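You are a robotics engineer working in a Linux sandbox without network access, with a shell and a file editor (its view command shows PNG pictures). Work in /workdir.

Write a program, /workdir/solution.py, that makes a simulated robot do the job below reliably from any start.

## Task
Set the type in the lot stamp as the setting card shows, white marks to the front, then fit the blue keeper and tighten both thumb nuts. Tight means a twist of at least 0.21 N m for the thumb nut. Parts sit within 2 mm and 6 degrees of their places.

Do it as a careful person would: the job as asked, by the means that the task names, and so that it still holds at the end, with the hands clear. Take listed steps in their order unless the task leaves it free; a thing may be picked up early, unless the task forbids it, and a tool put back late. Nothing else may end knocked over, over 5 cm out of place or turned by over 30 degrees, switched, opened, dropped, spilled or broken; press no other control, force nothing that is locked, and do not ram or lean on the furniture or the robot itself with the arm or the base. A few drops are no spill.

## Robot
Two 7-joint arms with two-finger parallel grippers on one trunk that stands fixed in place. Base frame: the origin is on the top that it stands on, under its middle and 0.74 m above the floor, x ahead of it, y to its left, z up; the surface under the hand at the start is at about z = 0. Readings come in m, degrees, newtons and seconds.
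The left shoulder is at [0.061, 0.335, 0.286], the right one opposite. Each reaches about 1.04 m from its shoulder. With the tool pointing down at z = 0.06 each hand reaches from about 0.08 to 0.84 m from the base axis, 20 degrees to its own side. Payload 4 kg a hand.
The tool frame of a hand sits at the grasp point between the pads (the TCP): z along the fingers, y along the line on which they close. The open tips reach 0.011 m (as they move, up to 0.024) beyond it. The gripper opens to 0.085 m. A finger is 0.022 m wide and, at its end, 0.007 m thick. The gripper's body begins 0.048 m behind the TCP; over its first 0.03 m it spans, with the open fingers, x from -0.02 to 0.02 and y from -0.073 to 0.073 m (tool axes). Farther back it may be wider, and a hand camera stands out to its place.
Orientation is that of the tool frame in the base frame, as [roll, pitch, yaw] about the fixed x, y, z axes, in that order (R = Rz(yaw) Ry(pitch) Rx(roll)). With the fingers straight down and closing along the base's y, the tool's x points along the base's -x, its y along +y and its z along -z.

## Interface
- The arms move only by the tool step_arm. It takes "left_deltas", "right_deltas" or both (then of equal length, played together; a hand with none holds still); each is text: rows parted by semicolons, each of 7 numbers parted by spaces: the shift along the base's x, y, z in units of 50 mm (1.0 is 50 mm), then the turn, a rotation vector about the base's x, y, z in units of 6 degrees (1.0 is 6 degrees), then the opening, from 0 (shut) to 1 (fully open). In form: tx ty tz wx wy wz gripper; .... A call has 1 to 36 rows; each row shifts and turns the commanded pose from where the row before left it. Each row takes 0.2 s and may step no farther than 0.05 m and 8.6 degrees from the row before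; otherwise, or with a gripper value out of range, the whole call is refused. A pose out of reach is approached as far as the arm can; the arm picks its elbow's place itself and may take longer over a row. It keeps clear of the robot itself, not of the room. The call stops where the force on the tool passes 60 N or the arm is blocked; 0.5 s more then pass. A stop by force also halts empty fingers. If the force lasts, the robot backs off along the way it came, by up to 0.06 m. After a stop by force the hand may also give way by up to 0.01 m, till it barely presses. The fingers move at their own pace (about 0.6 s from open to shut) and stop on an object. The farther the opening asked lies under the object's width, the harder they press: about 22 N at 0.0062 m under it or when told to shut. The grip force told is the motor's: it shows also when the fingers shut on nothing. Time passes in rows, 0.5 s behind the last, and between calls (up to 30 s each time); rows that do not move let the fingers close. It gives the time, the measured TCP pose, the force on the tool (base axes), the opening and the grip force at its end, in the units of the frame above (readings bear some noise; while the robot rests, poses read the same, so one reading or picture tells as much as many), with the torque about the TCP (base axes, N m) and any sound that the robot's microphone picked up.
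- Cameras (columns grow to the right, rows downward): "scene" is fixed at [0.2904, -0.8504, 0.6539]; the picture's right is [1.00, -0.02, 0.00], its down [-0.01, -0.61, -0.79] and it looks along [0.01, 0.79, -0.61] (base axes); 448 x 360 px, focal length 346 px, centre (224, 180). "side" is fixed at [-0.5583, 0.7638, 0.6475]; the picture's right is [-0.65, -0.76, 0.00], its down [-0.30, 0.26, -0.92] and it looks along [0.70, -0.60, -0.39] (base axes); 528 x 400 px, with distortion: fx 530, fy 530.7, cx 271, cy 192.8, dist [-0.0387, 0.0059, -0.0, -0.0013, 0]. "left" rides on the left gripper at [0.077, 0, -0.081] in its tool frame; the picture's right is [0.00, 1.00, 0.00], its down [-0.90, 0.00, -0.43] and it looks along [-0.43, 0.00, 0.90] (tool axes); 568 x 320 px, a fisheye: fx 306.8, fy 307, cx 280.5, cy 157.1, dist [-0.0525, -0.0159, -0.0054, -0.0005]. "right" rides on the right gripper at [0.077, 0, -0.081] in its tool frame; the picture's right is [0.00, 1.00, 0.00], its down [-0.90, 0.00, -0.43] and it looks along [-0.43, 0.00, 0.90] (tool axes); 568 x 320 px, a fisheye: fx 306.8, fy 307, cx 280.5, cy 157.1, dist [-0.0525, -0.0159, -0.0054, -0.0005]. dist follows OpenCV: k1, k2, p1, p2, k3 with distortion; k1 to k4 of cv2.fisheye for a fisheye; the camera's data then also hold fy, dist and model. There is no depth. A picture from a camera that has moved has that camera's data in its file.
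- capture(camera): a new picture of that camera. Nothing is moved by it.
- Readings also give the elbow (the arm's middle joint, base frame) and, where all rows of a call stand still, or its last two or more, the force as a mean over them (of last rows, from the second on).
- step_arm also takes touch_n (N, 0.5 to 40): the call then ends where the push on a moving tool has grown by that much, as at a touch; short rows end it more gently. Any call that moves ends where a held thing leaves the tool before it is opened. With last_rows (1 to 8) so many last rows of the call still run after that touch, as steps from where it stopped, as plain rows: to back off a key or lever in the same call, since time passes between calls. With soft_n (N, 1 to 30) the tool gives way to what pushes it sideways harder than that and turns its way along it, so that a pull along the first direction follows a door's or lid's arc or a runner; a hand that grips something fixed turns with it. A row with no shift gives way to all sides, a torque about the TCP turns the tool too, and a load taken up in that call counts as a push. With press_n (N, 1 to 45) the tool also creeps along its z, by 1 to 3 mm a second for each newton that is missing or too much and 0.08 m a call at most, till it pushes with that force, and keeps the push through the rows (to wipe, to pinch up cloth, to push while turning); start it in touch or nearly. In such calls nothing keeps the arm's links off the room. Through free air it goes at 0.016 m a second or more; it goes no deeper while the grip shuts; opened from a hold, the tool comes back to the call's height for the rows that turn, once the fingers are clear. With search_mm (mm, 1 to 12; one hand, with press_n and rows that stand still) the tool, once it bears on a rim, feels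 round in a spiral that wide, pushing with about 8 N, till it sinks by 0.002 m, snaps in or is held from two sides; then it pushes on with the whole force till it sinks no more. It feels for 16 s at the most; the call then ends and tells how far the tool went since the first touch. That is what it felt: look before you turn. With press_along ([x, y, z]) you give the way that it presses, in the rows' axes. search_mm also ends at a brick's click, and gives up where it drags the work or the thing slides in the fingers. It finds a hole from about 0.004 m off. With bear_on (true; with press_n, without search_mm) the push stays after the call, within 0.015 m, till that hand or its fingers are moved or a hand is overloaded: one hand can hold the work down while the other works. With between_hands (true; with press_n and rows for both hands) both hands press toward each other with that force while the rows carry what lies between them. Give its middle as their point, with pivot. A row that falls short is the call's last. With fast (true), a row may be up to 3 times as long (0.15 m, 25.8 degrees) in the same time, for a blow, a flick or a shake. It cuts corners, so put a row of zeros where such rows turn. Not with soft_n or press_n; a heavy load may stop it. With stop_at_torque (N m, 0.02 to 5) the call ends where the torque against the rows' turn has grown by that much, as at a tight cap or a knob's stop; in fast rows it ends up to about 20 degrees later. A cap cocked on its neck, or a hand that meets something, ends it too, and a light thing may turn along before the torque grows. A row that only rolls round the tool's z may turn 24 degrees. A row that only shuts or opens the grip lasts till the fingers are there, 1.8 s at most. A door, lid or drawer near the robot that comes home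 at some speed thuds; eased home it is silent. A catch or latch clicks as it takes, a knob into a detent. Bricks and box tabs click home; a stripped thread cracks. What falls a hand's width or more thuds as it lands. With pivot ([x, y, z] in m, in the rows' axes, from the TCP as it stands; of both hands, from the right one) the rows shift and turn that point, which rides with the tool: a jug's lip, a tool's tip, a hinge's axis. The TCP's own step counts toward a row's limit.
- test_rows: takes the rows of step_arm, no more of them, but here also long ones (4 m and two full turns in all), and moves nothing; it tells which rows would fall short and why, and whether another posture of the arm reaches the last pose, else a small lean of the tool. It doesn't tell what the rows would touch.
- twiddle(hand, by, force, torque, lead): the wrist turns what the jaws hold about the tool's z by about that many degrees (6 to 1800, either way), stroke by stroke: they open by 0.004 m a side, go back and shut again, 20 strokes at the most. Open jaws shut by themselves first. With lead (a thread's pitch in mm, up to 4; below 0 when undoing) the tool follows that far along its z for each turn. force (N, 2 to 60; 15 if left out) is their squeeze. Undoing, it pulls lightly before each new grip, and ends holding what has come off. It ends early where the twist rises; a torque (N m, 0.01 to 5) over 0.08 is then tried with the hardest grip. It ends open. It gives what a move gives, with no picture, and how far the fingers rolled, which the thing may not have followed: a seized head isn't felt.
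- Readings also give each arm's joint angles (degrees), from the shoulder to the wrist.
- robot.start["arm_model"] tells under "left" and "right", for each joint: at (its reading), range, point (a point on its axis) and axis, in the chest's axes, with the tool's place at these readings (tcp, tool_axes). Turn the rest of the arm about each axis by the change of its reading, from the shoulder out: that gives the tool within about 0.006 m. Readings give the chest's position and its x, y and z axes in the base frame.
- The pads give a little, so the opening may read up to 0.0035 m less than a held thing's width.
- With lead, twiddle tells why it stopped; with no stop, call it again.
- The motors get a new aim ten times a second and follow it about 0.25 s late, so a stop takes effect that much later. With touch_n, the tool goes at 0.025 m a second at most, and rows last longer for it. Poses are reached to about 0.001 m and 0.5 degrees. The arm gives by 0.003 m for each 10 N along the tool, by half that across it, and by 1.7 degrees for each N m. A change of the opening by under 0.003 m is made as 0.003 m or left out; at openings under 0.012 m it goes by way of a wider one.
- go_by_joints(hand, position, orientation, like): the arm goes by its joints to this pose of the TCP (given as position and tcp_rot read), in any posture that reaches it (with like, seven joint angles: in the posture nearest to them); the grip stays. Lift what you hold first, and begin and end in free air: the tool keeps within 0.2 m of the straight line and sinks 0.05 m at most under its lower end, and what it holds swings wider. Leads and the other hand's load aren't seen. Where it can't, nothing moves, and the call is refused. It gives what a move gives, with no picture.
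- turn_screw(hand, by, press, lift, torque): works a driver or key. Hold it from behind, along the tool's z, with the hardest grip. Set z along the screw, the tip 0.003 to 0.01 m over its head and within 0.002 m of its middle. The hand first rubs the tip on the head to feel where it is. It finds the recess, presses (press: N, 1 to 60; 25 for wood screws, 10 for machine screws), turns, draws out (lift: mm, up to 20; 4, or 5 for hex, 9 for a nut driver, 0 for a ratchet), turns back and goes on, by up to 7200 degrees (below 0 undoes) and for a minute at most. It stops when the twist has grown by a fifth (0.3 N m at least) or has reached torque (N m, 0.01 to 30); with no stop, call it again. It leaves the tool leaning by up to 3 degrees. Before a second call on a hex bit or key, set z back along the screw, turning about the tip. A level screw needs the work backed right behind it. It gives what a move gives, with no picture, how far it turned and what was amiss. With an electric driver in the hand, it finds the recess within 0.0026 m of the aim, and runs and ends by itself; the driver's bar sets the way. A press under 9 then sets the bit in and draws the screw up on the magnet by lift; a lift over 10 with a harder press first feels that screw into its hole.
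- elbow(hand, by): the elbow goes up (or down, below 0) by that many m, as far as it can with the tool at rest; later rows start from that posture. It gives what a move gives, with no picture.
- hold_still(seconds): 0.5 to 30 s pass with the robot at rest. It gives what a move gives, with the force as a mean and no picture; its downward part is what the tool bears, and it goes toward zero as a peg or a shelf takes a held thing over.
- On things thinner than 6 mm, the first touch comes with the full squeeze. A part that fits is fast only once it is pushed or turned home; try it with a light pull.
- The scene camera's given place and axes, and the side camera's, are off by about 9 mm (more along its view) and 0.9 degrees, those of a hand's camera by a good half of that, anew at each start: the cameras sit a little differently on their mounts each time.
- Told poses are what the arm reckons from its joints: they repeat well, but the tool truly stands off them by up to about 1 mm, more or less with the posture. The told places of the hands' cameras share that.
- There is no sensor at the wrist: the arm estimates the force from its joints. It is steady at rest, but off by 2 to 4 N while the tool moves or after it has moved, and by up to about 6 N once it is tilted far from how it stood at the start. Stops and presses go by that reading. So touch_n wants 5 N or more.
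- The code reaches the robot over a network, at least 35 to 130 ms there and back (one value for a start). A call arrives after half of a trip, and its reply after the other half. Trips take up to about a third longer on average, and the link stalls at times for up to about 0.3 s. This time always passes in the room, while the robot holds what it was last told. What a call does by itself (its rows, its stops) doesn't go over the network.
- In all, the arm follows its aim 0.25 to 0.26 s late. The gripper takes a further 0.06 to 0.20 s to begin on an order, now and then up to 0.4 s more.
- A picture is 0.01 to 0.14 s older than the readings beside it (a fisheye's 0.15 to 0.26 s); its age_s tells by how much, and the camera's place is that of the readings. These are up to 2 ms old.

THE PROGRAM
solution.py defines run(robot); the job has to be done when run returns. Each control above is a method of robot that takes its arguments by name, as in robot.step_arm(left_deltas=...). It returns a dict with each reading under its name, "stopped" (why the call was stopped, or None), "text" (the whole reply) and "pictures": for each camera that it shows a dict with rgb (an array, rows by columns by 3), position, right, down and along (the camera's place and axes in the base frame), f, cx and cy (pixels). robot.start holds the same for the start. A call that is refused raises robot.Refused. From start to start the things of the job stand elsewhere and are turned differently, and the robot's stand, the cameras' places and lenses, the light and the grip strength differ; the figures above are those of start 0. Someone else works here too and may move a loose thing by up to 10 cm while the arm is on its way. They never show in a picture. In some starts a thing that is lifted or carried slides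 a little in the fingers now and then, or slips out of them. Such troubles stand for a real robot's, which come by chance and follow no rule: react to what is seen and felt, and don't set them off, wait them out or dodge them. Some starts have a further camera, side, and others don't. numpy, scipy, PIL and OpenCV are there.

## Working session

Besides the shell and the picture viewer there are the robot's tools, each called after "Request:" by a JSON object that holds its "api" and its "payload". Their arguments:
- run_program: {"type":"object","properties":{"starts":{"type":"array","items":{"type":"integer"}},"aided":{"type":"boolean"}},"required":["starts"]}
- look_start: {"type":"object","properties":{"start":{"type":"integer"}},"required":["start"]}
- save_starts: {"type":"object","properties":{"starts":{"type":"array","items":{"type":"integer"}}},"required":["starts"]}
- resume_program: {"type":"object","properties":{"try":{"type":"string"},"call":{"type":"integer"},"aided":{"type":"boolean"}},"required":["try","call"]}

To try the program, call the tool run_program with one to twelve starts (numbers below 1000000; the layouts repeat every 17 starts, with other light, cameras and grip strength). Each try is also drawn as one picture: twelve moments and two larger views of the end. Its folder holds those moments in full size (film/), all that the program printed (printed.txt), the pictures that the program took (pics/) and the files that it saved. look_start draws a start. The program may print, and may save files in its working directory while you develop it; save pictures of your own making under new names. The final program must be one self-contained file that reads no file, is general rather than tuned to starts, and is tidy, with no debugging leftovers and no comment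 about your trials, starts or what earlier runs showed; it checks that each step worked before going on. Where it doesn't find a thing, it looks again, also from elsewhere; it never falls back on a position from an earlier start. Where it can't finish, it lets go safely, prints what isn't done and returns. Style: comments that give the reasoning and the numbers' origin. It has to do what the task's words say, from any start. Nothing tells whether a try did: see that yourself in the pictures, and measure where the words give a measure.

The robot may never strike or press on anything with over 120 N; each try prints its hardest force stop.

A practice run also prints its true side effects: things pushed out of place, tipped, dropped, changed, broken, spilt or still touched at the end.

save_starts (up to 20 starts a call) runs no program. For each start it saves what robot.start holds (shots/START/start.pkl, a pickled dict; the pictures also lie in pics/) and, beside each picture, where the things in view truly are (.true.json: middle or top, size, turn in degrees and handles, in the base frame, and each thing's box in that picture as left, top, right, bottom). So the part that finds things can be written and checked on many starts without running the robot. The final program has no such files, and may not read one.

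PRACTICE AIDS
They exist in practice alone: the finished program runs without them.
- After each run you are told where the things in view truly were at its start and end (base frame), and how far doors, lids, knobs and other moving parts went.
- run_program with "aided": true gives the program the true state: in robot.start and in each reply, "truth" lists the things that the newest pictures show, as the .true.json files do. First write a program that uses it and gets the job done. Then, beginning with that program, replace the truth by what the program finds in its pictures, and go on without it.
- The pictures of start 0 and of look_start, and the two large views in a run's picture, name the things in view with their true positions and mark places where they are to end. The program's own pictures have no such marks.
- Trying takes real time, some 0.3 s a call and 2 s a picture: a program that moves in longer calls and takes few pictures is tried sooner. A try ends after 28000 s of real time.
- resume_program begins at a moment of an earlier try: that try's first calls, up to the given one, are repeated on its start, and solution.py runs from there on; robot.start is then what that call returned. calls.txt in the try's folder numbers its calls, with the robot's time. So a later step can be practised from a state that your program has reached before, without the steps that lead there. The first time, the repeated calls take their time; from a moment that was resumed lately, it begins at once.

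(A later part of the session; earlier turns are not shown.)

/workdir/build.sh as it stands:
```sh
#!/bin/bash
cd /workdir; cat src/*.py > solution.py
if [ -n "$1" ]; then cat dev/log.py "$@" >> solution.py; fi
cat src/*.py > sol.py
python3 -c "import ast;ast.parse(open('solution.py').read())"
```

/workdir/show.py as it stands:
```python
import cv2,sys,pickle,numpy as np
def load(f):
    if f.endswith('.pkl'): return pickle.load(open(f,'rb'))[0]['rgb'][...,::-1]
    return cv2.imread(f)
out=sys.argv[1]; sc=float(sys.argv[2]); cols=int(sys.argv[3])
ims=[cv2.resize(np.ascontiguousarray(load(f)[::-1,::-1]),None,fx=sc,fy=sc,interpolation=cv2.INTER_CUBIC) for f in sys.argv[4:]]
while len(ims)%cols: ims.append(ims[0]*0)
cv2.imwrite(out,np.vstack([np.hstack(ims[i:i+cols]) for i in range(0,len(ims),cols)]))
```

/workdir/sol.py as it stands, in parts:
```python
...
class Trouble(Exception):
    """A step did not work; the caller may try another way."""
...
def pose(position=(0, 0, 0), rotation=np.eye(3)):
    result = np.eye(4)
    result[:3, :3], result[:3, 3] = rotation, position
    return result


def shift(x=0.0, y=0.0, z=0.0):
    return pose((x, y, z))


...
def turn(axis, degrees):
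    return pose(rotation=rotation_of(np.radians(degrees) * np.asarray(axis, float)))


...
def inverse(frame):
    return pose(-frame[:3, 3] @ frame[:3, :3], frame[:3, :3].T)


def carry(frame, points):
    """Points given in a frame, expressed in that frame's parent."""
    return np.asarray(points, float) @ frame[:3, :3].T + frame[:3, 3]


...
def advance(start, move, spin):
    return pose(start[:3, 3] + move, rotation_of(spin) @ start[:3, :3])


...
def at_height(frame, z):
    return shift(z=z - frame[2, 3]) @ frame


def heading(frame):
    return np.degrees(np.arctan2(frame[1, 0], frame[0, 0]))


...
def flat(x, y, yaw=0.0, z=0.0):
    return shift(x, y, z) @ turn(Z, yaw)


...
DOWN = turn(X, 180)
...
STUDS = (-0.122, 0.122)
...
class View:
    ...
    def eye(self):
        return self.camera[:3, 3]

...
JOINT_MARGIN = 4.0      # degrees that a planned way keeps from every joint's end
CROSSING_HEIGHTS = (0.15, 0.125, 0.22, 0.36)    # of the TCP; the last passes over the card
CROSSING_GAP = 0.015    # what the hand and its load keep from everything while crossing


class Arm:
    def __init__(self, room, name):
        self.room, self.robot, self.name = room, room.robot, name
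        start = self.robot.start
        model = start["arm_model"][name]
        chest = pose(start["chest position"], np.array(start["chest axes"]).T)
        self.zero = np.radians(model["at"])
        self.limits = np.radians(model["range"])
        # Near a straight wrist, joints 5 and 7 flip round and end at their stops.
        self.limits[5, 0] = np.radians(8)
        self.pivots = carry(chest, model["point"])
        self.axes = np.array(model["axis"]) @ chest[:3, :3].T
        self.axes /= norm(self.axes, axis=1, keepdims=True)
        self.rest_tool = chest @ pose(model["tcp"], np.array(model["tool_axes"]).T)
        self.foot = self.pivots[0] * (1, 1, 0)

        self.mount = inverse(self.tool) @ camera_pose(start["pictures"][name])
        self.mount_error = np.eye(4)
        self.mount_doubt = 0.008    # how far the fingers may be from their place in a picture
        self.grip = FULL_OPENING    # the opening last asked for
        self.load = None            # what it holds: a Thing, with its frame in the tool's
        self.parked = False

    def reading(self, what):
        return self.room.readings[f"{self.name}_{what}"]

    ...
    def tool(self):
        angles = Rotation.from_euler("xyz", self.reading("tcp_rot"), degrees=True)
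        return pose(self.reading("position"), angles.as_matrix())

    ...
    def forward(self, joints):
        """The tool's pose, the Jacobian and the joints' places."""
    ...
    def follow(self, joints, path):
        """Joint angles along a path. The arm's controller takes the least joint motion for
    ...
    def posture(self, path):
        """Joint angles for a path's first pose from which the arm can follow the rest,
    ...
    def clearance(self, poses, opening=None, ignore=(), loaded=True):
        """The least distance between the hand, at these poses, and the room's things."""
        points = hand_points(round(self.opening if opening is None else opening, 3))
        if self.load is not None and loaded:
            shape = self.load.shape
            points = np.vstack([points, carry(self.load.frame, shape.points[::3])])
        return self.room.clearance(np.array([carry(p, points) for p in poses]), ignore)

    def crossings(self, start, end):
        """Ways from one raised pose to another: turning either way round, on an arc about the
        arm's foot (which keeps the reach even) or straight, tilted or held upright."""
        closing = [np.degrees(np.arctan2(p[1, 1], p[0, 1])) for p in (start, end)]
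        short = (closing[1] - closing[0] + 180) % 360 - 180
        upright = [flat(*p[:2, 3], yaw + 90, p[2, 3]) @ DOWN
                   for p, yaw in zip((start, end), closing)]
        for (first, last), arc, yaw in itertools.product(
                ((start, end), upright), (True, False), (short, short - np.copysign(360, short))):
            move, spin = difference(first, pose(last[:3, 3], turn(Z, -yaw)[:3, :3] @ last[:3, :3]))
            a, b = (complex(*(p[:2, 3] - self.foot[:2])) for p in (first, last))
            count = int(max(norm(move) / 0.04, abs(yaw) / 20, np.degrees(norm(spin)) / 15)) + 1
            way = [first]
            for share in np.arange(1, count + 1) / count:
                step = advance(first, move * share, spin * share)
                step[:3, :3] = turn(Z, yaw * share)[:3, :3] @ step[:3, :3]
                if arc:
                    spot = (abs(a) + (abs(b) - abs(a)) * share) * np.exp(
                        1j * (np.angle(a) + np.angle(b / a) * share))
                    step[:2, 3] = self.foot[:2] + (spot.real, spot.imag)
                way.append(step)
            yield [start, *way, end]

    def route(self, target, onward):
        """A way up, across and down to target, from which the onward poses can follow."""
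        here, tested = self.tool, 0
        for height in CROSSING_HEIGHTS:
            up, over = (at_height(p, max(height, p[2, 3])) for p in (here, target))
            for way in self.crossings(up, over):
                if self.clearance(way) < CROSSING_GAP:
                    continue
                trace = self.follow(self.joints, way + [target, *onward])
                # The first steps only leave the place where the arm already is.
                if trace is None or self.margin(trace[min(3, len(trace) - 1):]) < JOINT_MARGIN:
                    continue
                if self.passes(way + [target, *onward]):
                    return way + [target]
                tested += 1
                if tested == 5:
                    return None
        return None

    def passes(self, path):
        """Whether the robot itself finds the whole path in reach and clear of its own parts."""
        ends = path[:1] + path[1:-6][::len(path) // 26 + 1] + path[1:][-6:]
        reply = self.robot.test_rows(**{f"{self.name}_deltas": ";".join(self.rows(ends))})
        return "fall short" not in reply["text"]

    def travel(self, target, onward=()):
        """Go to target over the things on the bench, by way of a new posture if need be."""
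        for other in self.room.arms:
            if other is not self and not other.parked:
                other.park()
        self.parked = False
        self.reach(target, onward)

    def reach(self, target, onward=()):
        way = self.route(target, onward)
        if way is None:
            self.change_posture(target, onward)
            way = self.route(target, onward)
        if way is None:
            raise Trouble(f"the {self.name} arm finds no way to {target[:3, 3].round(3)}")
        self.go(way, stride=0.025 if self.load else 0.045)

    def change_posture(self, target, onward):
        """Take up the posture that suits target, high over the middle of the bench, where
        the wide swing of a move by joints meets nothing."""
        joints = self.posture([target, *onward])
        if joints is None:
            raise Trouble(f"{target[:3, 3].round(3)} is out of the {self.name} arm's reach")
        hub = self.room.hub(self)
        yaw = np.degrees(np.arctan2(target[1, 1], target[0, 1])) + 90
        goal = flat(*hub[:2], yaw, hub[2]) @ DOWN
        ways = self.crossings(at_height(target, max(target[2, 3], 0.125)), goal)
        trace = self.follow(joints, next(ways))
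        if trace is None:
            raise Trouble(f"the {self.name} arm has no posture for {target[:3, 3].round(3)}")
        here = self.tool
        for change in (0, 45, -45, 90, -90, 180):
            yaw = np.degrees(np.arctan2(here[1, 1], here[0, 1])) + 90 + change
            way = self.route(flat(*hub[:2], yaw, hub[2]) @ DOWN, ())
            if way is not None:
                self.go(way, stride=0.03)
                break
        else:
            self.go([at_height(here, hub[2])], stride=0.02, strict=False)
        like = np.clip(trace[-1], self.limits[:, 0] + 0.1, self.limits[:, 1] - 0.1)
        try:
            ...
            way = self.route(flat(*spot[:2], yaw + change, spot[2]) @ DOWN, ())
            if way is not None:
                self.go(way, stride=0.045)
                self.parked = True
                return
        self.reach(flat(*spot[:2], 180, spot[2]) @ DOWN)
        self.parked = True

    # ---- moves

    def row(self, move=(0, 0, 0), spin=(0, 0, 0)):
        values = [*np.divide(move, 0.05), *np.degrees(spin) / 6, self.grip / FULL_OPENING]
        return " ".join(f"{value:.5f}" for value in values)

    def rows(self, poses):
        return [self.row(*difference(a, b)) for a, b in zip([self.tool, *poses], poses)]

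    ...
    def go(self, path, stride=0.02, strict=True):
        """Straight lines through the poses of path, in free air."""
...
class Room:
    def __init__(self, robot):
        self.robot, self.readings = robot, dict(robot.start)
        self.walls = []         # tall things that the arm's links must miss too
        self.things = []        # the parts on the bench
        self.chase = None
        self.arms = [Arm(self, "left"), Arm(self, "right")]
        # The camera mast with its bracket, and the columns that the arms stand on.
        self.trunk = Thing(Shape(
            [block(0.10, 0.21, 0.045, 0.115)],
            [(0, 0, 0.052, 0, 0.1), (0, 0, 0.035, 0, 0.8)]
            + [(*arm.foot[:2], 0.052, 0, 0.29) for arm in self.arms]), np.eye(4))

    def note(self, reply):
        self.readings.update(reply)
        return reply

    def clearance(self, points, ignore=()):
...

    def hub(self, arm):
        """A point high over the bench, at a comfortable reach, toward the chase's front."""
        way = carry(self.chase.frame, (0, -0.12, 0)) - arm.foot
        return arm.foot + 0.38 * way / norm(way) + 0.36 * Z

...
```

View /workdir/start0/pics/000_scene.png

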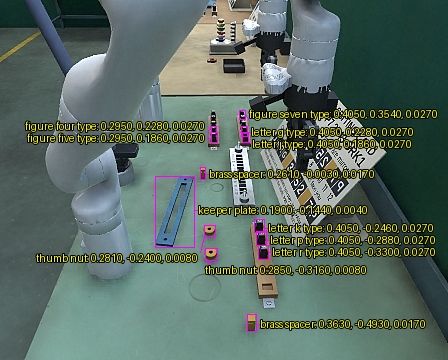

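Request:
{"api": "run_program", "payload": {"starts": [0,10], "aided": true}}

```text
start 0: the program ran to its end; ended at 44 s after 36 calls; force stops 0; side effects: none; picture: runs/008_start0/film.png
truly, at the start (base frame, m): letter p type middle [0.405, -0.288, 0.027], turned -90.0 degrees; figure seven type middle [0.405, 0.354, 0.027], turned -90.0 degrees; brass spacer middle [0.363, -0.493, 0.017], turned 179.0 degrees; figure two type middle [0.295, 0.312, 0.027], turned -90.0 degrees; figure five type middle [0.295, 0.186, 0.027], turned -90.0 degrees; figure four type middle [0.295, 0.228, 0.027], turned -90.0 degrees; figure three type middle [0.295, 0.27, 0.027], turned -90.0 degrees; brass spacer middle [0.261, -0.003, 0.017], turned 4.0 degrees; letter g type middle [0.405, 0.228, 0.027], turned -90.0 degrees; letter r type middle [0.405, -0.33, 0.027], turned -90.0 degrees; letter k type middle [0.405, -0.246, 0.027], turned -90.0 degrees; figure one type middle [0.295, 0.354, 0.027], turned -90.0 degrees; keeper plate middle [0.19, -0.144, 0.004], turned 82.0 degrees; thumb nut middle [0.281, -0.24, 0.008], turned -113.0 degrees; thumb nut middle [0.285, -0.316, 0.008], turned -78.0 degrees; letter j type middle [0.405, 0.186, 0.027], turned -90.0 degrees
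truly, at the end (base frame, m): letter p type middle [0.405, -0.288, 0.027], turned -90.0 degrees; figure seven type middle [0.405, 0.354, 0.027], turned -90.0 degrees; brass spacer middle [0.363, -0.493, 0.017], turned 179.0 degrees; figure two type middle [0.295, 0.312, 0.027], turned -90.0 degrees; figure five type middle [0.295, 0.186, 0.027], turned -90.0 degrees; figure four type middle [0.295, 0.228, 0.027], turned -90.0 degrees; figure three type middle [0.295, 0.27, 0.027], turned -90.0 degrees; brass spacer middle [0.261, -0.003, 0.017], turned 4.0 degrees; letter g type middle [0.405, 0.228, 0.027], turned -90.0 degrees; letter r type middle [0.405, -0.33, 0.027], turned -90.0 degrees; letter k type middle [0.405, -0.246, 0.027], turned -90.0 degrees; figure one type middle [0.295, 0.354, 0.027], turned -90.0 degrees; keeper plate middle [0.19, -0.144, 0.004], turned 82.0 degrees; thumb nut middle [0.281, -0.24, 0.008], turned -113.0 degrees; thumb nut middle [0.285, -0.316, 0.008], turned -78.0 degrees; setting card middle [0.568, -0.075, 0.133], turned -85.0 degrees
left -0.35 -0.1 -90 20 [-63.1, 13.4, -77.3, 100.5, 7.3, 95.9, 163.4] 3.2
left 0 -0.15 -90 20 [17.2, 31.8, -61.6, 78.5, 8.1, 90.7, 103.5] 0.8
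right 0.35 -0.15 -90 20 [-82.8, 34.4, -112.2, 107.3, 20.6, 103.9, 143.9] 5.2
right 0.35 0.05 -90 20 [-43.6, 45.1, -82.5, 74.0, 34.1, 113.3, 147.3] 0.5
43.8

start 10: the program ran to its end; ended at 163 s after 102 calls; force stops 0; side effects: none; picture: runs/008_start10/film.png
truly, at the start (base frame, m): letter p type middle [0.224, -0.066, 0.027], turned -135.0 degrees; figure seven type middle [0.678, 0.388, 0.027], turned -135.0 degrees; brass spacer middle [0.09, -0.063, 0.017], turned -131.0 degrees; figure two type middle [0.571, 0.436, 0.027], turned -135.0 degrees; figure five type middle [0.482, 0.347, 0.027], turned -135.0 degrees; figure four type middle [0.511, 0.377, 0.027], turned -135.0 degrees; figure three type middle [0.541, 0.406, 0.027], turned -135.0 degrees; brass spacer middle [0.12, -0.08, 0.01], turned 40.0 degrees; letter g type middle [0.589, 0.299, 0.027], turned -135.0 degrees; letter r type middle [0.194, -0.096, 0.027], turned -135.0 degrees; letter k type middle [0.254, -0.036, 0.027], turned -135.0 degrees; figure one type middle [0.6, 0.466, 0.027], turned -135.0 degrees; keeper plate middle [0.268, 0.386, 0.004], turned 9.0 degrees; thumb nut middle [0.211, 0.074, 0.008], turned -155.0 degrees; thumb nut middle [0.123, 0.069, 0.008], turned 55.0 degrees; setting card middle [0.49, -0.034, 0.133], turned -131.0 degrees
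truly, at the end (base frame, m): letter p type middle [0.224, -0.066, 0.027], turned -135.0 degrees; figure seven type middle [0.678, 0.388, 0.027], turned -135.0 degrees; brass spacer middle [0.09, -0.063, 0.017], turned -131.0 degrees; figure two type middle [0.571, 0.436, 0.027], turned -135.0 degrees; figure five type middle [0.482, 0.347, 0.027], turned -135.0 degrees; figure four type middle [0.511, 0.377, 0.027], turned -135.0 degrees; figure three type middle [0.541, 0.406, 0.027], turned -135.0 degrees; brass spacer middle [0.12, -0.08, 0.01], turned 40.0 degrees; letter g type middle [0.589, 0.299, 0.027], turned -135.0 degrees; letter r type middle [0.194, -0.096, 0.027], turned -135.0 degrees; letter k type middle [0.254, -0.036, 0.027], turned -135.0 degrees; figure one type middle [0.6, 0.466, 0.027], turned -135.0 degrees; keeper plate middle [0.268, 0.386, 0.004], turned 9.0 degrees; thumb nut middle [0.211, 0.074, 0.008], turned -155.0 degrees; thumb nut middle [0.123, 0.069, 0.008], turned 55.0 degrees; letter j type middle [0.559, 0.269, 0.027], turned -135.0 degrees
no way there; nothing moved
  trouble the right arm cannot change its posture: it found no way there; nothing moved
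   REFUSED go_by_joints it found no way there; nothing moved
  trouble the right arm cannot change its posture: it found no way there; nothing moved
   REFUSED go_by_joints it found no way there; nothing moved
  trouble the right arm cannot change its posture: it found no way there; nothing moved
   REFUSED go_by_joints it found no way there; nothing moved
  trouble the right arm cannot change its posture: it found no way there; nothing moved
   REFUSED go_by_joints it found no way there; nothing moved
  trouble the right arm cannot change its posture: it found no way there; nothing moved
   REFUSED go_by_joints it found no way there; nothing moved
  trouble the right arm cannot change its posture: it found no way there; nothing moved
   REFUSED go_by_joints it found no way there; nothing moved
  trouble the right arm cannot change its posture: it found no way there; nothing moved
   REFUSED go_by_joints it found no way there; nothing moved
  trouble the right arm cannot change its posture: it found no way there; nothing moved
right 0 -0.15 -90 20 [58.9, 38.9, -1.2, 48.9, -18.3, 87.2, 75.2] 4.4
   REFUSED go_by_joints it found no way there; nothing moved
  trouble the right arm cannot change its posture: it found no way there; nothing moved
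   REFUSED go_by_joints it found no way there; nothing moved
  trouble the right arm cannot change its posture: it found no way there; nothing moved
   REFUSED go_by_joints it found no way there; nothing moved
  trouble the right arm cannot change its posture: it found no way there; nothing moved
   REFUSED go_by_joints it found no way there; nothing moved
  trouble the right arm cannot change its posture: it found no way there; nothing moved
   REFUSED go_by_joints it found no way there; nothing moved
  trouble the right arm cannot change its posture: it found no way there; nothing moved
   REFUSED go_by_joints it found no way there; nothing moved
  trouble the right arm cannot change its posture: it found no way there; nothing moved
   REFUSED go_by_joints it found no way there; nothing moved
  trouble the right arm cannot change its posture: it found no way there; nothing moved
   REFUSED go_by_joints it found no way there; nothing moved
  trouble the right arm cannot change its posture: it found no way there; nothing moved
right 0.35 0.05 -90 20 [54.9, -13.9, 19.5, 116.0, -15.7, 80.3, 101.9] 0.6
162.6
```

```bash
cd /workdir && cat > lg.py <<'EOF'
import pickle,sys,numpy as np
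def load(d):
    f=open(d+'/log.pkl','rb'); out=[]
    while True:
        try: out.append(pickle.load(f))
        except EOFError: return out
if __name__=='__main__':
    L=load(sys.argv[1]); a=int(sys.argv[2]) if len(sys.argv)>2 else 0; b=int(sys.argv[3]) if len(sys.argv)>3 else len(L)
    for i,(n,k,r) in list(enumerate(L))[a:b]:
        if isinstance(r,str): print(i,n,k,'REFUSED',r); continue
        h='left' if ('left_deltas' in k or k.get('hand')=='left' or k.get('camera')=='left') else 'right'
        kk={x:(y if not x.endswith('deltas') else y.count(';')+1) for x,y in k.items()}
        if n=='test_rows': print(i,n,kk,r['text'][:260].replace('\n',' ')); continue
        print(i,n,kk,r.get('time'),r.get(h+'_position'),r.get(h+'_tcp_rot'),r.get(h+'_joint angles'),r.get(h+'_force'),r.get(h+'_grip_width'),r.get('stopped'))
EOF
python3 lg.py runs/008_start10 0 50 | cut -c1-420; cat runs/008_start10/printed.txt | head
```

```text
0 start {} 0.0 [0.3697, 0.0702, 0.3254] [180.0, 0.0, -180.0] [52.1, 27.2, -0.1, 67.4, 0.0, 85.4, 127.8] [0.0, 0.0, 0.0] 0.0853 None
1 step_arm {'left_deltas': 3} 1.2 [0.4891, 0.5713, 0.3598] [179.9, 0.1, 180.0] [-13.3, 25.8, 28.3, 65.5, -12.0, 91.2, -141.1] [-1.5, -1.2, -0.1] 0.0853 None
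2 hold_still {'seconds': 0.6} 2.4 [0.3697, 0.0702, 0.3254] [179.9, 0.0, -180.0] [52.1, 27.2, -0.1, 67.4, 0.0, 85.4, 127.8] [-0.2, -0.1, -0.1] 0.0853 None
3 capture {'camera': 'left'} None None None None None None None
4 step_arm {'left_deltas': 4} 3.9 [0.3577, 0.5716, 0.3893] [179.8, -24.7, -179.8] [-11.4, 26.0, 31.8, 65.7, 3.4, 110.2, -136.8] [0.5, -0.2, 0.3] 0.0853 None
5 hold_still {'seconds': 0.6} 5.0 [0.3697, 0.0702, 0.3254] [179.9, 0.0, -180.0] [52.1, 27.2, -0.1, 67.4, 0.0, 85.4, 127.8] [-0.3, -0.1, -0.2] 0.0853 None
6 capture {'camera': 'left'} None None None None None None None
7 step_arm {'right_deltas': 1} 5.9 [0.3699, 0.0703, 0.3604] [179.9, 0.1, -180.0] [51.9, 27.0, -0.5, 61.3, 0.2, 91.5, 127.7] [-0.1, 0.7, -2.7] 0.0853 None
8 hold_still {'seconds': 0.6} 7.1 [0.3697, 0.0703, 0.36] [180.0, 0.0, -180.0] [51.9, 27.1, -0.4, 61.3, 0.2, 91.6, 127.7] [-0.1, 0.7, -2.6] 0.0853 None
9 capture {'camera': 'right'} None None None None None None None
10 step_arm {'right_deltas': 4} 8.6 [0.2379, 0.0701, 0.3898] [-179.9, -24.6, 179.9] [49.5, 27.1, -5.3, 61.1, -18.1, 106.0, 122.5] [0.7, 1.0, -0.4] 0.0853 None
11 hold_still {'seconds': 0.6} 9.8 [0.2383, 0.0701, 0.3894] [-179.8, -24.8, 179.9] [49.4, 27.3, -5.3, 61.0, -18.2, 106.1, 122.6] [1.2, 0.4, -0.5] 0.0853 None
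12 capture {'camera': 'right'} None None None None None None None
13 test_rows {'right_deltas': 6} every row is in reach
14 step_arm {'right_deltas': 4} 16.1 [0.2122, 0.0186, 0.3605] [179.6, -0.4, -179.7] [60.3, 9.3, -6.6, 86.4, 0.6, 84.1, 113.4] [1.2, 2.3, -0.3] 0.0853 None
15 go_by_joints {'hand': 'right', 'position': [0.21160509369596475, 0.0183635661901832, 0.36], 'like': [-169.27042204869176, 12.814552905318726, 60.0808024841502, 88.02846221150978, -11.12098636526701, 85.58392886988217, 126.94614044169518], 'orientation': [180.0, 0.0, 180.0]} REFUSED it found no way there; nothing moved
16 test_rows {'right_deltas': 5} every row is in reach
17 step_arm {'right_deltas': 1} 21.8 [0.2111, 0.0184, 0.3597] [-179.9, 0.4, -179.7] [61.0, 9.4, -6.9, 86.5, 1.5, 84.1, 112.3] [0.8, -0.5, -1.7] 0.0853 None
18 go_by_joints {'hand': 'right', 'position': [0.21160509369596475, 0.0183635661901832, 0.36], 'like': [-169.27042204869176, 12.814552905318726, 60.0808024841502, 88.02846221150978, -11.12098636526701, 85.58392886988217, 126.94614044169518], 'orientation': [180.0, 0.0, 180.0]} REFUSED it found no way there; nothing moved
19 test_rows {'right_deltas': 5} every row is in reach
20 step_arm {'right_deltas': 1} 27.4 [0.2114, 0.0183, 0.36] [-179.8, -0.1, -179.8] [60.7, 9.5, -6.8, 86.3, 1.1, 84.4, 112.7] [1.8, 1.2, -1.7] 0.0853 None
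21 go_by_joints {'hand': 'right', 'position': [0.21160509369596475, 0.0183635661901832, 0.36], 'like': [-169.27042204869176, 12.814552905318726, 60.0808024841502, 88.02846221150978, -11.12098636526701, 85.58392886988217, 126.94614044169518], 'orientation': [180.0, 0.0, 180.0]} REFUSED it found no way there; nothing moved
22 test_rows {'right_deltas': 5} every row is in reach
23 step_arm {'right_deltas': 1} 33.2 [0.2121, 0.0185, 0.3601] [-179.8, -0.1, -179.7] [60.7, 9.6, -6.8, 86.2, 1.1, 84.4, 112.8] [1.9, 1.7, -0.6] 0.0853 None
24 go_by_joints {'hand': 'right', 'position': [0.21160509369596475, 0.0183635661901832, 0.36], 'like': [-169.27042204869176, 12.814552905318726, 60.0808024841502, 88.02846221150978, -11.12098636526701, 85.58392886988217, 126.94614044169518], 'orientation': [180.0, 0.0, 180.0]} REFUSED it found no way there; nothing moved
25 test_rows {'right_deltas': 5} every row is in reach
26 step_arm {'right_deltas': 1} 39.0 [0.2114, 0.0181, 0.3597] [179.7, -0.2, -179.8] [60.5, 9.2, -6.8, 86.7, 0.8, 83.9, 113.0] [0.9, 0.5, -0.6] 0.0853 None
27 go_by_joints {'hand': 'right', 'position': [0.21160509369596475, 0.0183635661901832, 0.36], 'like': [-169.27042204869176, 12.814552905318726, 60.0808024841502, 88.02846221150978, -11.12098636526701, 85.58392886988217, 126.94614044169518], 'orientation': [180.0, 0.0, 180.0]} REFUSED it found no way there; nothing moved
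28 test_rows {'right_deltas': 5} every row is in reach
29 step_arm {'right_deltas': 1} 44.5 [0.2114, 0.0188, 0.3599] [179.9, 0.2, -179.8] [60.8, 9.4, -6.9, 86.5, 1.3, 84.1, 112.4] [0.5, 1.0, -0.5] 0.0853 None
30 go_by_joints {'hand': 'right', 'position': [0.21160509369596475, 0.0183635661901832, 0.36], 'like': [-169.27042204869176, 12.814552905318726, 60.0808024841502, 88.02846221150978, -11.12098636526701, 85.58392886988217, 126.94614044169518], 'orientation': [180.0, 0.0, 180.0]} REFUSED it found no way there; nothing moved
31 test_rows {'right_deltas': 5} every row is in reach
32 step_arm {'right_deltas': 1} 50.0 [0.2118, 0.0179, 0.36] [179.9, 0.2, -179.9] [60.7, 9.3, -6.9, 86.6, 1.3, 84.0, 112.5] [0.0, -0.1, 0.2] 0.0853 None
33 go_by_joints {'hand': 'right', 'position': [0.21160509369596475, 0.0183635661901832, 0.36], 'like': [-169.27042204869176, 12.814552905318726, 60.0808024841502, 88.02846221150978, -11.12098636526701, 85.58392886988217, 126.94614044169518], 'orientation': [180.0, 0.0, 180.0]} REFUSED it found no way there; nothing moved
34 test_rows {'right_deltas': 5} every row is in reach
35 step_arm {'right_deltas': 1} 55.5 [0.2114, 0.0185, 0.3599] [-180.0, -0.3, -179.9] [60.5, 9.6, -6.8, 86.2, 0.9, 84.4, 112.8] [1.0, 0.2, 0.8] 0.0853 None
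36 go_by_joints {'hand': 'right', 'position': [0.21160509369596475, 0.0183635661901832, 0.36], 'like': [-169.27042204869176, 12.814552905318726, 60.0808024841502, 88.02846221150978, -11.12098636526701, 85.58392886988217, 126.94614044169518], 'orientation': [180.0, 0.0, 180.0]} REFUSED it found no way there; nothing moved
37 test_rows {'right_deltas': 5} every row is in reach
38 step_arm {'right_deltas': 1} 61.1 [0.211, 0.0185, 0.36] [179.9, 0.2, -179.8] [60.8, 9.4, -6.9, 86.5, 1.3, 84.1, 112.4] [1.0, 0.1, 0.6] 0.0853 None
39 go_by_joints {'hand': 'right', 'position': [0.21160509369596475, 0.0183635661901832, 0.36], 'like': [-169.27042204869176, 12.814552905318726, 60.0808024841502, 88.02846221150978, -11.12098636526701, 85.58392886988217, 126.94614044169518], 'orientation': [180.0, 0.0, 180.0]} REFUSED it found no way there; nothing moved
40 test_rows {'right_deltas': 5} every row is in reach
41 step_arm {'right_deltas': 1} 66.7 [0.2124, 0.0187, 0.3601] [-179.7, 0.0, -179.9] [60.6, 9.7, -6.9, 86.0, 1.2, 84.6, 112.6] [0.7, 1.6, 0.1] 0.0853 None
42 go_by_joints {'hand': 'right', 'position': [0.21160509369596475, 0.0183635661901832, 0.36], 'like': [-169.27042204869176, 12.814552905318726, 60.0808024841502, 88.02846221150978, -11.12098636526701, 85.58392886988217, 126.94614044169518], 'orientation': [180.0, 0.0, 180.0]} REFUSED it found no way there; nothing moved
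43 test_rows {'right_deltas': 5} every row is in reach
44 step_arm {'right_deltas': 1} 72.5 [0.2112, 0.0187, 0.3602] [-179.7, 0.0, -179.8] [60.7, 9.6, -7.0, 86.1, 1.3, 84.6, 112.5] [1.4, 1.0, -0.8] 0.0853 None
45 go_by_joints {'hand': 'right', 'position': [0.21160509369596475, 0.0183635661901832, 0.36], 'like': [-169.27042204869176, 12.814552905318726, 60.0808024841502, 88.02846221150978, -11.12098636526701, 85.58392886988217, 126.94614044169518], 'orientation': [180.0, 0.0, 180.0]} REFUSED it found no way there; nothing moved
46 test_rows {'right_deltas': 5} every row is in reach
47 step_arm {'right_deltas': 1} 78.2 [0.2114, 0.0176, 0.3603] [179.8, -0.1, -179.9] [60.4, 9.2, -6.9, 86.6, 0.9, 84.1, 112.9] [1.6, 0.5, -0.6] 0.0853 None
48 go_by_joints {'hand': 'right', 'position': [0.21160509369596475, 0.0183635661901832, 0.36], 'like': [-169.27042204869176, 12.814552905318726, 60.0808024841502, 88.02846221150978, -11.12098636526701, 85.58392886988217, 126.94614044169518], 'orientation': [180.0, 0.0, 180.0]} REFUSED it found no way there; nothing moved
49 test_rows {'right_deltas': 5} every row is in reach
   REFUSED go_by_joints it found no way there; nothing moved
  trouble the right arm cannot change its posture: it found no way there; nothing moved
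   REFUSED go_by_joints it found no way there; nothing moved
  trouble the right arm cannot change its posture: it found no way there; nothing moved
   REFUSED go_by_joints it found no way there; nothing moved
  trouble the right arm cannot change its posture: it found no way there; nothing moved
   REFUSED go_by_joints it found no way there; nothing moved
  trouble the right arm cannot change its posture: it found no way there; nothing moved
   REFUSED go_by_joints it found no way there; nothing moved
  trouble the right arm cannot change its posture: it found no way there; nothing moved
```

View /workdir/runs/008_start10/film.png

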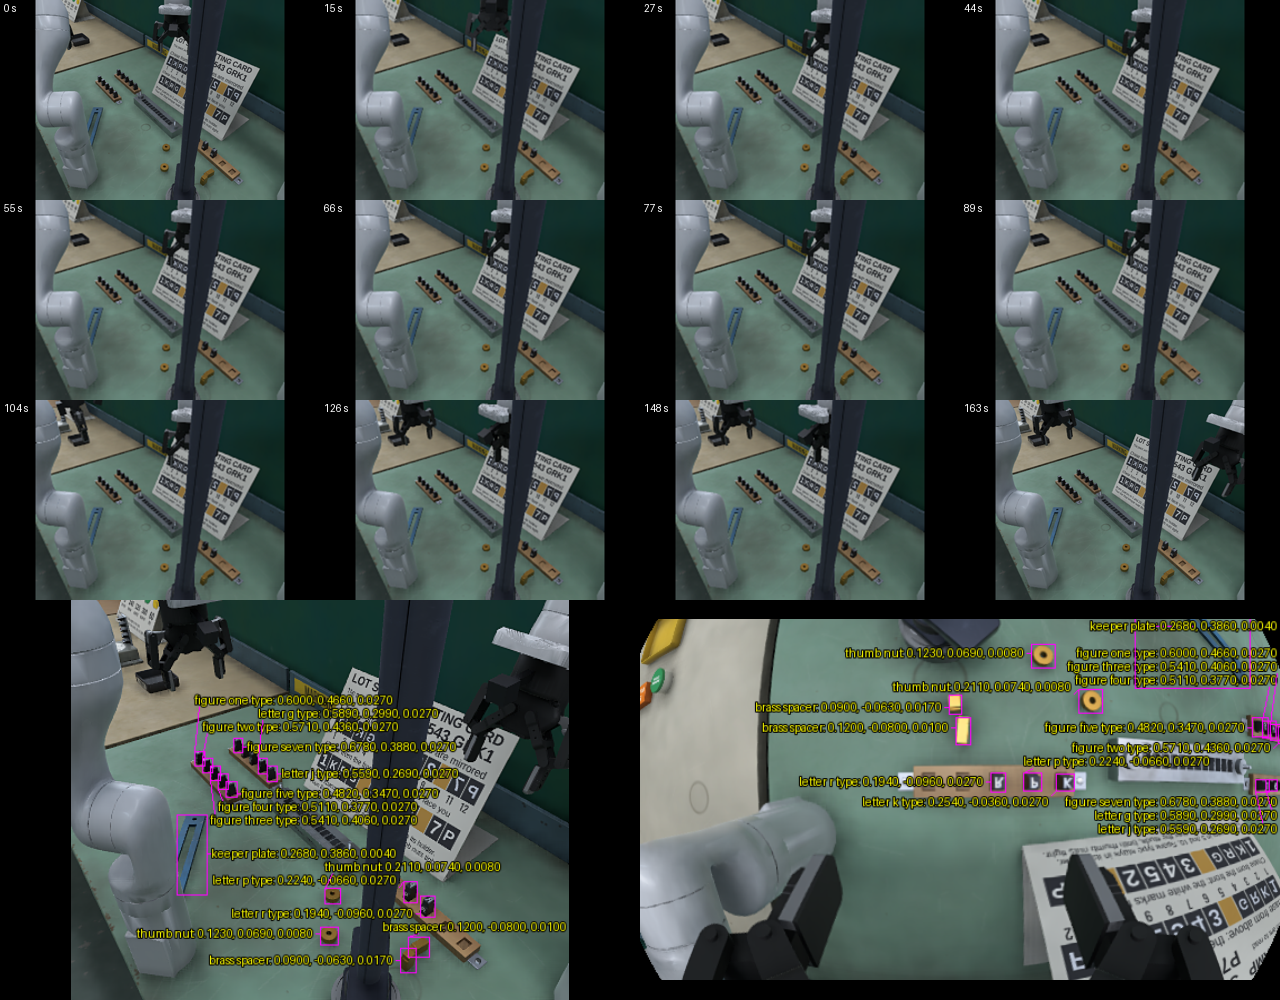

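```bash
cd /workdir && cat > lay.py <<'EOF'
import pickle,json,glob,numpy as np
from sol import *
def truths(n):
    out=[]
    for f in sorted(glob.glob(f'shots/{n}/pics/*.true.json')):
        d=json.load(open(f))
        d=d if isinstance(d,list) else d.get('things',d)
        for t in d:
            if not any(t['name']==u['name'] and norm(np.subtract(t['centre'],u['centre']))<.004 for u in out): out.append(t)
    return out
def chase_of(T):
    for nm,off in(('letter k type',(.216,.03)),('letter p type',(.258,.03)),('letter r type',(.3,.03)),('figure five type',(-.216,-.08)),('letter g type',(-.258,.03))):
        k=[t for t in T if t['name']==nm]
        if k: return flat(*k[0]['centre'][:2],k[0]['yaw'])@shift(-off[0],-off[1])
def start(n): return pickle.load(open(f'shots/{n}/start.pkl','rb'))
if __name__=='__main__':
    s=start(0); print(s['arm_model']['left']['range'],s['arm_model']['right']['range'])
    for n in range(17):
        T=truths(n); C=chase_of(T); I=inverse(C); s=start(n)
        f=lambda p:'(%.2f,%.2f)'%tuple(carry(I,[*p[:2],0])[:2])
        print(n,'C',C[:2,3].round(2),round(heading(C)),'L',f((.061,.335)),'R',f((.061,-.335)),'|',' '.join(t['name'].split()[-1 if 'keeper' not in t['name'] else 0][:3]+f(t['centre'])+(str(round(t['yaw']-heading(C))%180) if 'nut' not in t['name'] else '') for t in sorted(T,key=lambda t:t['name']) if 'type' not in t['name']))
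EOF
python3 lay.py
```

```text
[[-175.0, 175.0], [-126.0, 126.0], [-175.0, 175.0], [2.0, 145.0], [-175.0, 175.0], [-117.0, 117.0], [-175.0, 175.0]] [[-175.0, 175.0], [-126.0, 126.0], [-175.0, 175.0], [2.0, 145.0], [-175.0, 175.0], [-117.0, 117.0], [-175.0, 175.0]]
0 C [ 0.38 -0.03] -90 L (-0.37,-0.31) R (0.30,-0.31) | spa(0.46,-0.01)89 spa(-0.03,-0.11)94 kee(0.11,-0.18)172 nut(0.21,-0.09) nut(0.29,-0.09)
1 C [0.32 0.02] -90 L (-0.32,-0.26) R (0.35,-0.26) | spa(0.49,-0.05)162 spa(0.29,-0.16)34 kee(-0.05,-0.18)162 car(0.12,0.23)179 nut(0.13,-0.14) nut(0.33,-0.09)
2 C [ 0.38 -0.03] -90 L (-0.37,-0.31) R (0.30,-0.31) | spa(0.43,-0.03)173 spa(0.31,0.11)173 kee(-0.04,-0.21)174 car(-0.12,0.19)175 nut(0.12,-0.10) nut(0.21,-0.05)
3 C [ 0.38 -0.03] -90 L (-0.37,-0.31) R (0.30,-0.31) | spa(0.12,-0.09)163 spa(0.13,-0.15)0 kee(-0.03,-0.19)23 car(-0.00,0.18)179 nut(0.24,-0.02) nut(0.35,-0.04)
4 C [0.32 0.02] -90 L (-0.32,-0.26) R (0.35,-0.26) | spa(0.22,-0.12)165 spa(0.34,-0.12)171 kee(0.11,-0.20)10 car(0.01,0.20)178 nut(0.16,-0.06) nut(0.28,-0.06)
5 C [ 0.38 -0.13] -90 L (-0.47,-0.31) R (0.21,-0.31) | spa(0.32,-0.00)60 spa(0.18,-0.16)122 kee(-0.04,-0.11)13 car(-0.10,0.19)6 nut(0.17,-0.06) nut(0.31,-0.05)
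6 C [ 0.38 -0.08] -90 L (-0.42,-0.31) R (0.26,-0.31) | spa(0.00,0.11)40 spa(0.24,-0.02)12 kee(-0.01,-0.13)23 nut(0.17,-0.15) nut(0.27,-0.16)
7 C [ 0.38 -0.03] -90 L (-0.37,-0.31) R (0.30,-0.31) | spa(0.26,-0.16)129 spa(0.14,-0.12)62 kee(-0.03,-0.17)11 nut(0.22,-0.10) nut(0.26,-0.03)
8 C [ 0.38 -0.03] -90 L (-0.37,-0.31) R (0.30,-0.31) | spa(0.41,0.16)0 spa(0.18,-0.01)2 kee(0.03,-0.14)172 nut(0.23,-0.06) nut(0.25,-0.13)
9 C [0.38 0.02] -90 L (-0.32,-0.31) R (0.35,-0.31) | spa(0.01,0.07)23 spa(0.17,-0.09)35 kee(-0.02,-0.17)20 car(0.11,0.24)176 nut(0.21,-0.14) nut(0.29,-0.11)
10 C [0.39 0.14] -135 L (0.09,-0.37) R (0.56,0.10) | spa(0.35,-0.07)4 spa(0.34,-0.03)175 kee(-0.09,-0.26)144 car(0.05,0.20)4 nut(0.17,-0.08) nut(0.23,-0.14)
11 C [ 0.38 -0.13] -90 L (-0.47,-0.31) R (0.21,-0.31) | spa(0.12,-0.11)102 spa(0.18,0.08)62 kee(0.06,-0.12)12 car(-0.03,0.21)178 nut(0.11,-0.20) nut(0.30,-0.17)
12 C [ 0.32 -0.13] -90 L (-0.47,-0.26) R (0.21,-0.26) | spa(0.23,0.12)60 spa(0.42,-0.04)15 kee(-0.02,-0.16)19 car(-0.01,0.24)177 nut(0.16,-0.18) nut(0.33,-0.11)
13 C [ 0.38 -0.13] -90 L (-0.47,-0.31) R (0.21,-0.31) | spa(0.32,0.19)8 spa(0.23,0.12)110 kee(0.02,-0.21)44 nut(0.16,-0.09) nut(0.35,-0.05)
14 C [ 0.38 -0.03] -90 L (-0.37,-0.31) R (0.30,-0.31) | spa(0.41,-0.14)55 spa(0.04,-0.09)82 kee(-0.09,-0.19)9 nut(0.15,-0.08) nut(0.23,-0.22)
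15 C [ 0.38 -0.03] -90 L (-0.37,-0.31) R (0.30,-0.31) | spa(0.23,-0.16)143 spa(0.50,-0.01)75 kee(-0.02,-0.17)7 car(-0.06,0.21)170 nut(0.20,-0.07) nut(0.32,-0.06)
16 C [ 0.38 -0.13] -90 L (-0.47,-0.31) R (0.21,-0.31) | spa(0.26,-0.16)147 spa(0.09,0.06)65 kee(-0.20,-0.25)12 car(0.07,0.22)2 nut(0.14,-0.07) nut(0.34,-0.08)
```

```bash
cd /workdir
python3 - <<'EOF'
import re
s=open('src/30_arm.py').read()
a=s.index('    def travel(self'); b=s.index('    # ---- moves')
new='''    def travel(self, target, onward=()):
        """Go to target over the things on the bench, by way of a new posture if need be."""
        for other in self.room.arms:
            if other is not self:
                other.make_way(self, [self.tool[:3, 3], target[:3, 3]])
        self.room.worker = self
        way = self.route(target, onward)
        if way is None and self.lift_elbow():
            way = self.route(target, onward)
        if way is None:
            self.change_posture(target, onward)
            way = self.route(target, onward)
        if way is None:
            raise Trouble(f"the {self.name} arm finds no way to {target[:3, 3].round(3)}")
        self.go(way, stride=0.025 if self.load else 0.045)

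    def lift_elbow(self):
        """The elbow drifts sideways from move to move; tells whether it had to be set up."""
        if abs(self.joints[2]) < np.radians(25):
            return False
        self.room.note(self.robot.elbow(hand=self.name, by=0.3))
        return True

    def change_posture(self, target, onward):
        """Take up the posture that suits target, high over the middle of the bench, where
        the wide swing of a move by joints meets nothing."""
        joints = self.posture([target, *onward])
        if joints is None:
            raise Trouble(f"{target[:3, 3].round(3)} is out of the {self.name} arm's reach")
        way = carry(self.room.chase.frame, (0, -0.12, 0)) - self.foot
        hub = self.foot + 0.38 * way / norm(way) + HIGH * Z
        goal = pointing_down(hub, target)
        trace = self.follow(joints, next(self.crossings(at_height(target, LOW), goal)))
        if trace is None:
            raise Trouble(f"the {self.name} arm has no posture for {target[:3, 3].round(3)}")
        for change in (0, 45, -45, 90, -90, 180):
            way = self.route(pointing_down(hub, turn(Z, change) @ self.tool), ())
            if way is not None:
                self.go(way, stride=0.03)
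                break
        else:
            self.go([at_height(self.tool, HIGH)], strict=False)
        like = np.clip(trace[-1], self.limits[:, 0] + 0.1, self.limits[:, 1] - 0.1)
        try:
            self.room.note(self.robot.go_by_joints(
                hand=self.name, position=hub.tolist(), like=np.degrees(like).tolist(),
                orientation=Rotation.from_matrix(goal[:3, :3]).as_euler("xyz", True).tolist()))
        except self.robot.Refused as refusal:
            raise Trouble(f"the {self.name} arm cannot change its posture: {refusal}") from None

    def make_way(self, worker, spots):
        """Draw in and swing aside, high up, if the other arm needs room to reach these spots."""
        spots = [*spots, *carry(self.room.chase.frame, [(x, 0, 0) for x in STUDS])]
        lane = np.vstack([np.linspace(worker.foot, spot, 12) for spot in spots])[:, :2]

        def gap(place):
            # Each hand reaches out up to 0.11 m with its camera; 0.34 m leaves plenty.
            return min(norm(lane - place[:2], axis=1).min(), 0.34)

        here = self.tool
        if gap(here[:3, 3]) > 0.28 and here[2, 3] > LOW:
            return
        bearing = np.degrees(np.arctan2(*(here[:3, 3] - self.foot)[1::-1]))
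        places = {angle: carry(flat(*self.foot[:2], angle), (0.28, 0, HIGH))
                  for angle in range(-120, 121, 15)}
        for angle in sorted(places, key=lambda a: (-gap(places[a]), abs(a - bearing))):
            if gap(places[angle]) < gap(here[:3, 3]) + 0.03 and here[2, 3] > HIGH - 0.05:
                return
            for change in (angle - bearing, 0, 60, -60, 120, -120, 180):
                target = pointing_down(places[angle], turn(Z, change) @ here)
                way = self.clearance([target]) > 0.03 and self.route(target, ())
                if way:
                    self.go(way, stride=0.045)
                    return

'''
s=s[:a]+new+s[b:]
s=s.replace('''CROSSING_HEIGHTS = (0.15, 0.125, 0.22, 0.36)    # of the TCP; the last passes over the card
''','''LOW, HIGH = 0.125, 0.36  # TCP heights: a held part clears the studs; the hand clears the card
''').replace("for height in CROSSING_HEIGHTS:","for height in (LOW, 0.16, 0.22, HIGH):")
s=s.replace('''        self.parked = False

    def reading''','''
    def reading''')
s=s.replace('''        upright = [flat(*p[:2, 3], yaw + 90, p[2, 3]) @ DOWN
                   for p, yaw in zip((start, end), closing)]
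''','''        upright = [pointing_down(p[:3, 3], p) for p in (start, end)]
''')
s=s.replace('''class Arm:
''','''def pointing_down(position, like):
    """The tool at position, fingers straight down and closing the same way as in like."""
    yaw = np.degrees(np.arctan2(like[1, 1], like[0, 1])) + 90
    return flat(*position[:2], yaw, position[2]) @ DOWN


class Arm:
''',1)
open('src/30_arm.py','w').write(s)
s=open('src/40_room.py').read()
s=s[:s.index('    def hub(')].rstrip()+'\n'
s=s.replace("        self.chase = None\n","        self.chase = None\n        self.worker = None      # the arm that moved last\n")
open('src/40_room.py','w').write(s)
EOF
cat > mock.py <<'EOF'
"""Kinematic stand-in built from the published arm model, for checking plans offline."""
import numpy as np,pickle
from sol import *
import lay
class Mock:
    class Refused(Exception): pass
    def __init__(s,n):
        s.start=lay.start(n); s.R=Room(s); s.arms={a.name:a for a in s.R.arms}
        s.q={k:a.joints for k,a in s.arms.items()}; s.w={k:.085 for k in s.q}; s.t=0; s.calls={}; s.least=1; s.bad=[]
    def cnt(s,k): s.calls[k]=s.calls.get(k,0)+1
    def reply(s,stopped=None):
        r={'time':s.t,'stopped':stopped,'text':''}
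        for k,a in s.arms.items():
            T,_,p=a.forward(s.q[k]); r[k+'_position']=T[:3,3].tolist(); r[k+'_tcp_rot']=Rotation.from_matrix(T[:3,:3]).as_euler('xyz',True).tolist()
            r[k+'_joint angles']=np.degrees(s.q[k]).round(2).tolist(); r[k+'_grip_width']=s.w[k]; r[k+'_elbow']=p[3]; r[k+'_force']=[0,0,0]
        return r
    def skel(s,k,q):
        T,_,p=s.arms[k].forward(q); P=[s.arms[k].foot,p[1],p[3],p[5],carry(T,(0,0,-.06))]
        return np.vstack([np.linspace(a,b,8) for a,b in zip(P,P[1:])]+[carry(T,[(.06,0,-.1)])])
    def gap(s,k,q):
        o='left' if k=='right' else 'right'
        return norm(s.skel(k,q)[:,None]-s.skel(o,s.q[o])[None],axis=2).min()-.095
    def sim(s,kw):
        k='left' if 'left_deltas' in kw else 'right'; a=s.arms[k]; T=a.forward(s.q[k])[0]; path=[]
        for r in kw[k+'_deltas'].split(';'):
            v=np.array(r.split(),float); T=advance(T,v[:3]*.05,np.radians(v[3:6]*6)); path.append(T)
        tr=a.follow(s.q[k],path)
        ok=tr is not None and (tr>a.limits[:,0]-.1*np.eye(7)[5]).all() and (tr<a.limits[:,1]).all()
        g=min(s.gap(k,q) for q in tr[::-2]) if ok else 0
        return k,tr,ok,g,len(path),v[6]
    def test_rows(s,**kw):
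        s.cnt('test'); k,tr,ok,g,n,_=s.sim(kw); return {'text':'every row is in reach' if ok and g>.01 else 'fall short'}
    def step_arm(s,**kw):
        s.cnt('step'); k,tr,ok,g,n,w=s.sim(kw); s.t+=n*.2+.5; s.w[k]=w*.085
        if not ok: s.bad.append('limit'); return s.reply('blocked')
        s.least=min(s.least,g); s.q[k]=tr[-1]; return s.reply()
    def hold_still(s,seconds): s.t+=seconds; return s.reply()
    def elbow(s,hand,by):
        s.cnt('elbow'); a=s.arms[hand]; q=s.q[hand]; T=a.forward(q)[0]
        for _ in range(60):
            _,J,p=a.forward(q); n=np.linalg.svd(J)[2][-1]
            c=[a.follow(q+d*.05*n,[T]) for d in(1,-1)]; c=[t[-1] for t in c if t is not None and (t[-1]>a.limits[:,0]).all() and (t[-1]<a.limits[:,1]).all()]
            c=[x for x in c if a.forward(x)[2][3,2]>p[3,2]+1e-5]
            if not c: break
            q=c[0]
        s.q[hand]=q; s.t+=3; return s.reply()
    def go_by_joints(s,hand,position,like,orientation):
        s.cnt('joints'); a=s.arms[hand]; tr=a.follow(np.radians(like),[pose(position,Rotation.from_euler('xyz',orientation,True).as_matrix())])
        if tr is None: raise s.Refused('no')
        s.q[hand]=tr[-1]; s.t+=5; return s.reply()
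EOF
./build.sh; python3 - <<'EOF'
import lay,json
for n in (1,10,11):
    for t in lay.truths(n):
        if 'card' in t['name'] or ('spacer' in t['name'] and n>1): print(n,t)
EOF
python3 show.py /tmp/a.png 1.4 2 shots/1/pics/*left.png shots/1/pics/*right.png runs/004_start0/c00.pkl runs/004_start0/t0.pkl; ls runs/004_start0 runs/005_start0 | tr '\n' ' '
```

```text
1 {'name': 'setting card', 'centre': [0.555, -0.096, 0.133], 'size': [0.42, 0.193, 0.265], 'yaw': -91.0, 'tilt': 0, 'foot_top_z': [0.0, 0.265], 'box': [-26, 54, 139, 299]}
10 {'name': 'brass spacer', 'centre': [0.09, -0.063, 0.017], 'size': [0.014, 0.02, 0.034], 'yaw': -131.0, 'tilt': 0, 'foot_top_z': [0.0, 0.034]}
10 {'name': 'brass spacer', 'centre': [0.12, -0.08, 0.01], 'size': [0.014, 0.02, 0.034], 'yaw': 40.0, 'tilt': 90, 'foot_top_z': [0.0, 0.02]}
10 {'name': 'setting card', 'centre': [0.49, -0.034, 0.133], 'size': [0.42, 0.193, 0.265], 'yaw': -131.0, 'tilt': 0, 'foot_top_z': [0.0, 0.265], 'box': [-19, 15, 65, 305]}
11 {'name': 'brass spacer', 'centre': [0.263, -0.245, 0.014], 'size': [0.014, 0.02, 0.034], 'yaw': -168.0, 'tilt': 61, 'foot_top_z': [0.0, 0.029], 'box': [73, -96, 117, -57]}
11 {'name': 'brass spacer', 'centre': [0.455, -0.308, 0.017], 'size': [0.014, 0.02, 0.034], 'yaw': -28.0, 'tilt': 0, 'foot_top_z': [0.0, 0.034], 'box': [43, 33, 68, 55]}
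11 {'name': 'setting card', 'centre': [0.589, -0.101, 0.133], 'size': [0.42, 0.193, 0.265], 'yaw': -92.0, 'tilt': 0, 'foot_top_z': [0.0, 0.265], 'box': [-21, 45, 405, 326]}
runs/004_start0: c00.pkl c01.pkl c02.pkl c03.pkl c04.pkl c05.pkl c06.pkl c07.pkl c08.pkl c09.pkl c10.pkl calls.txt film film.png pics printed.txt solution.py t0.pkl t1.pkl t2.pkl t3.pkl t4.pkl t5.pkl t6.pkl t7.pkl  runs/005_start0: b0.pkl b1.pkl calls.txt d0.pkl d1.pkl d2.pkl film film.png g000.pkl g015.pkl g025.pkl g040.pkl g060.pkl g080.pkl g100.pkl h0.pkl h1.pkl h2.pkl h3.pkl h4.pkl k0.pkl k1.pkl k2.pkl k3.pkl n0.pkl n1.pkl n2.pkl pics printed.txt s0.pkl s1.pkl s2.pkl s3.pkl s4.pkl solution.py 
```

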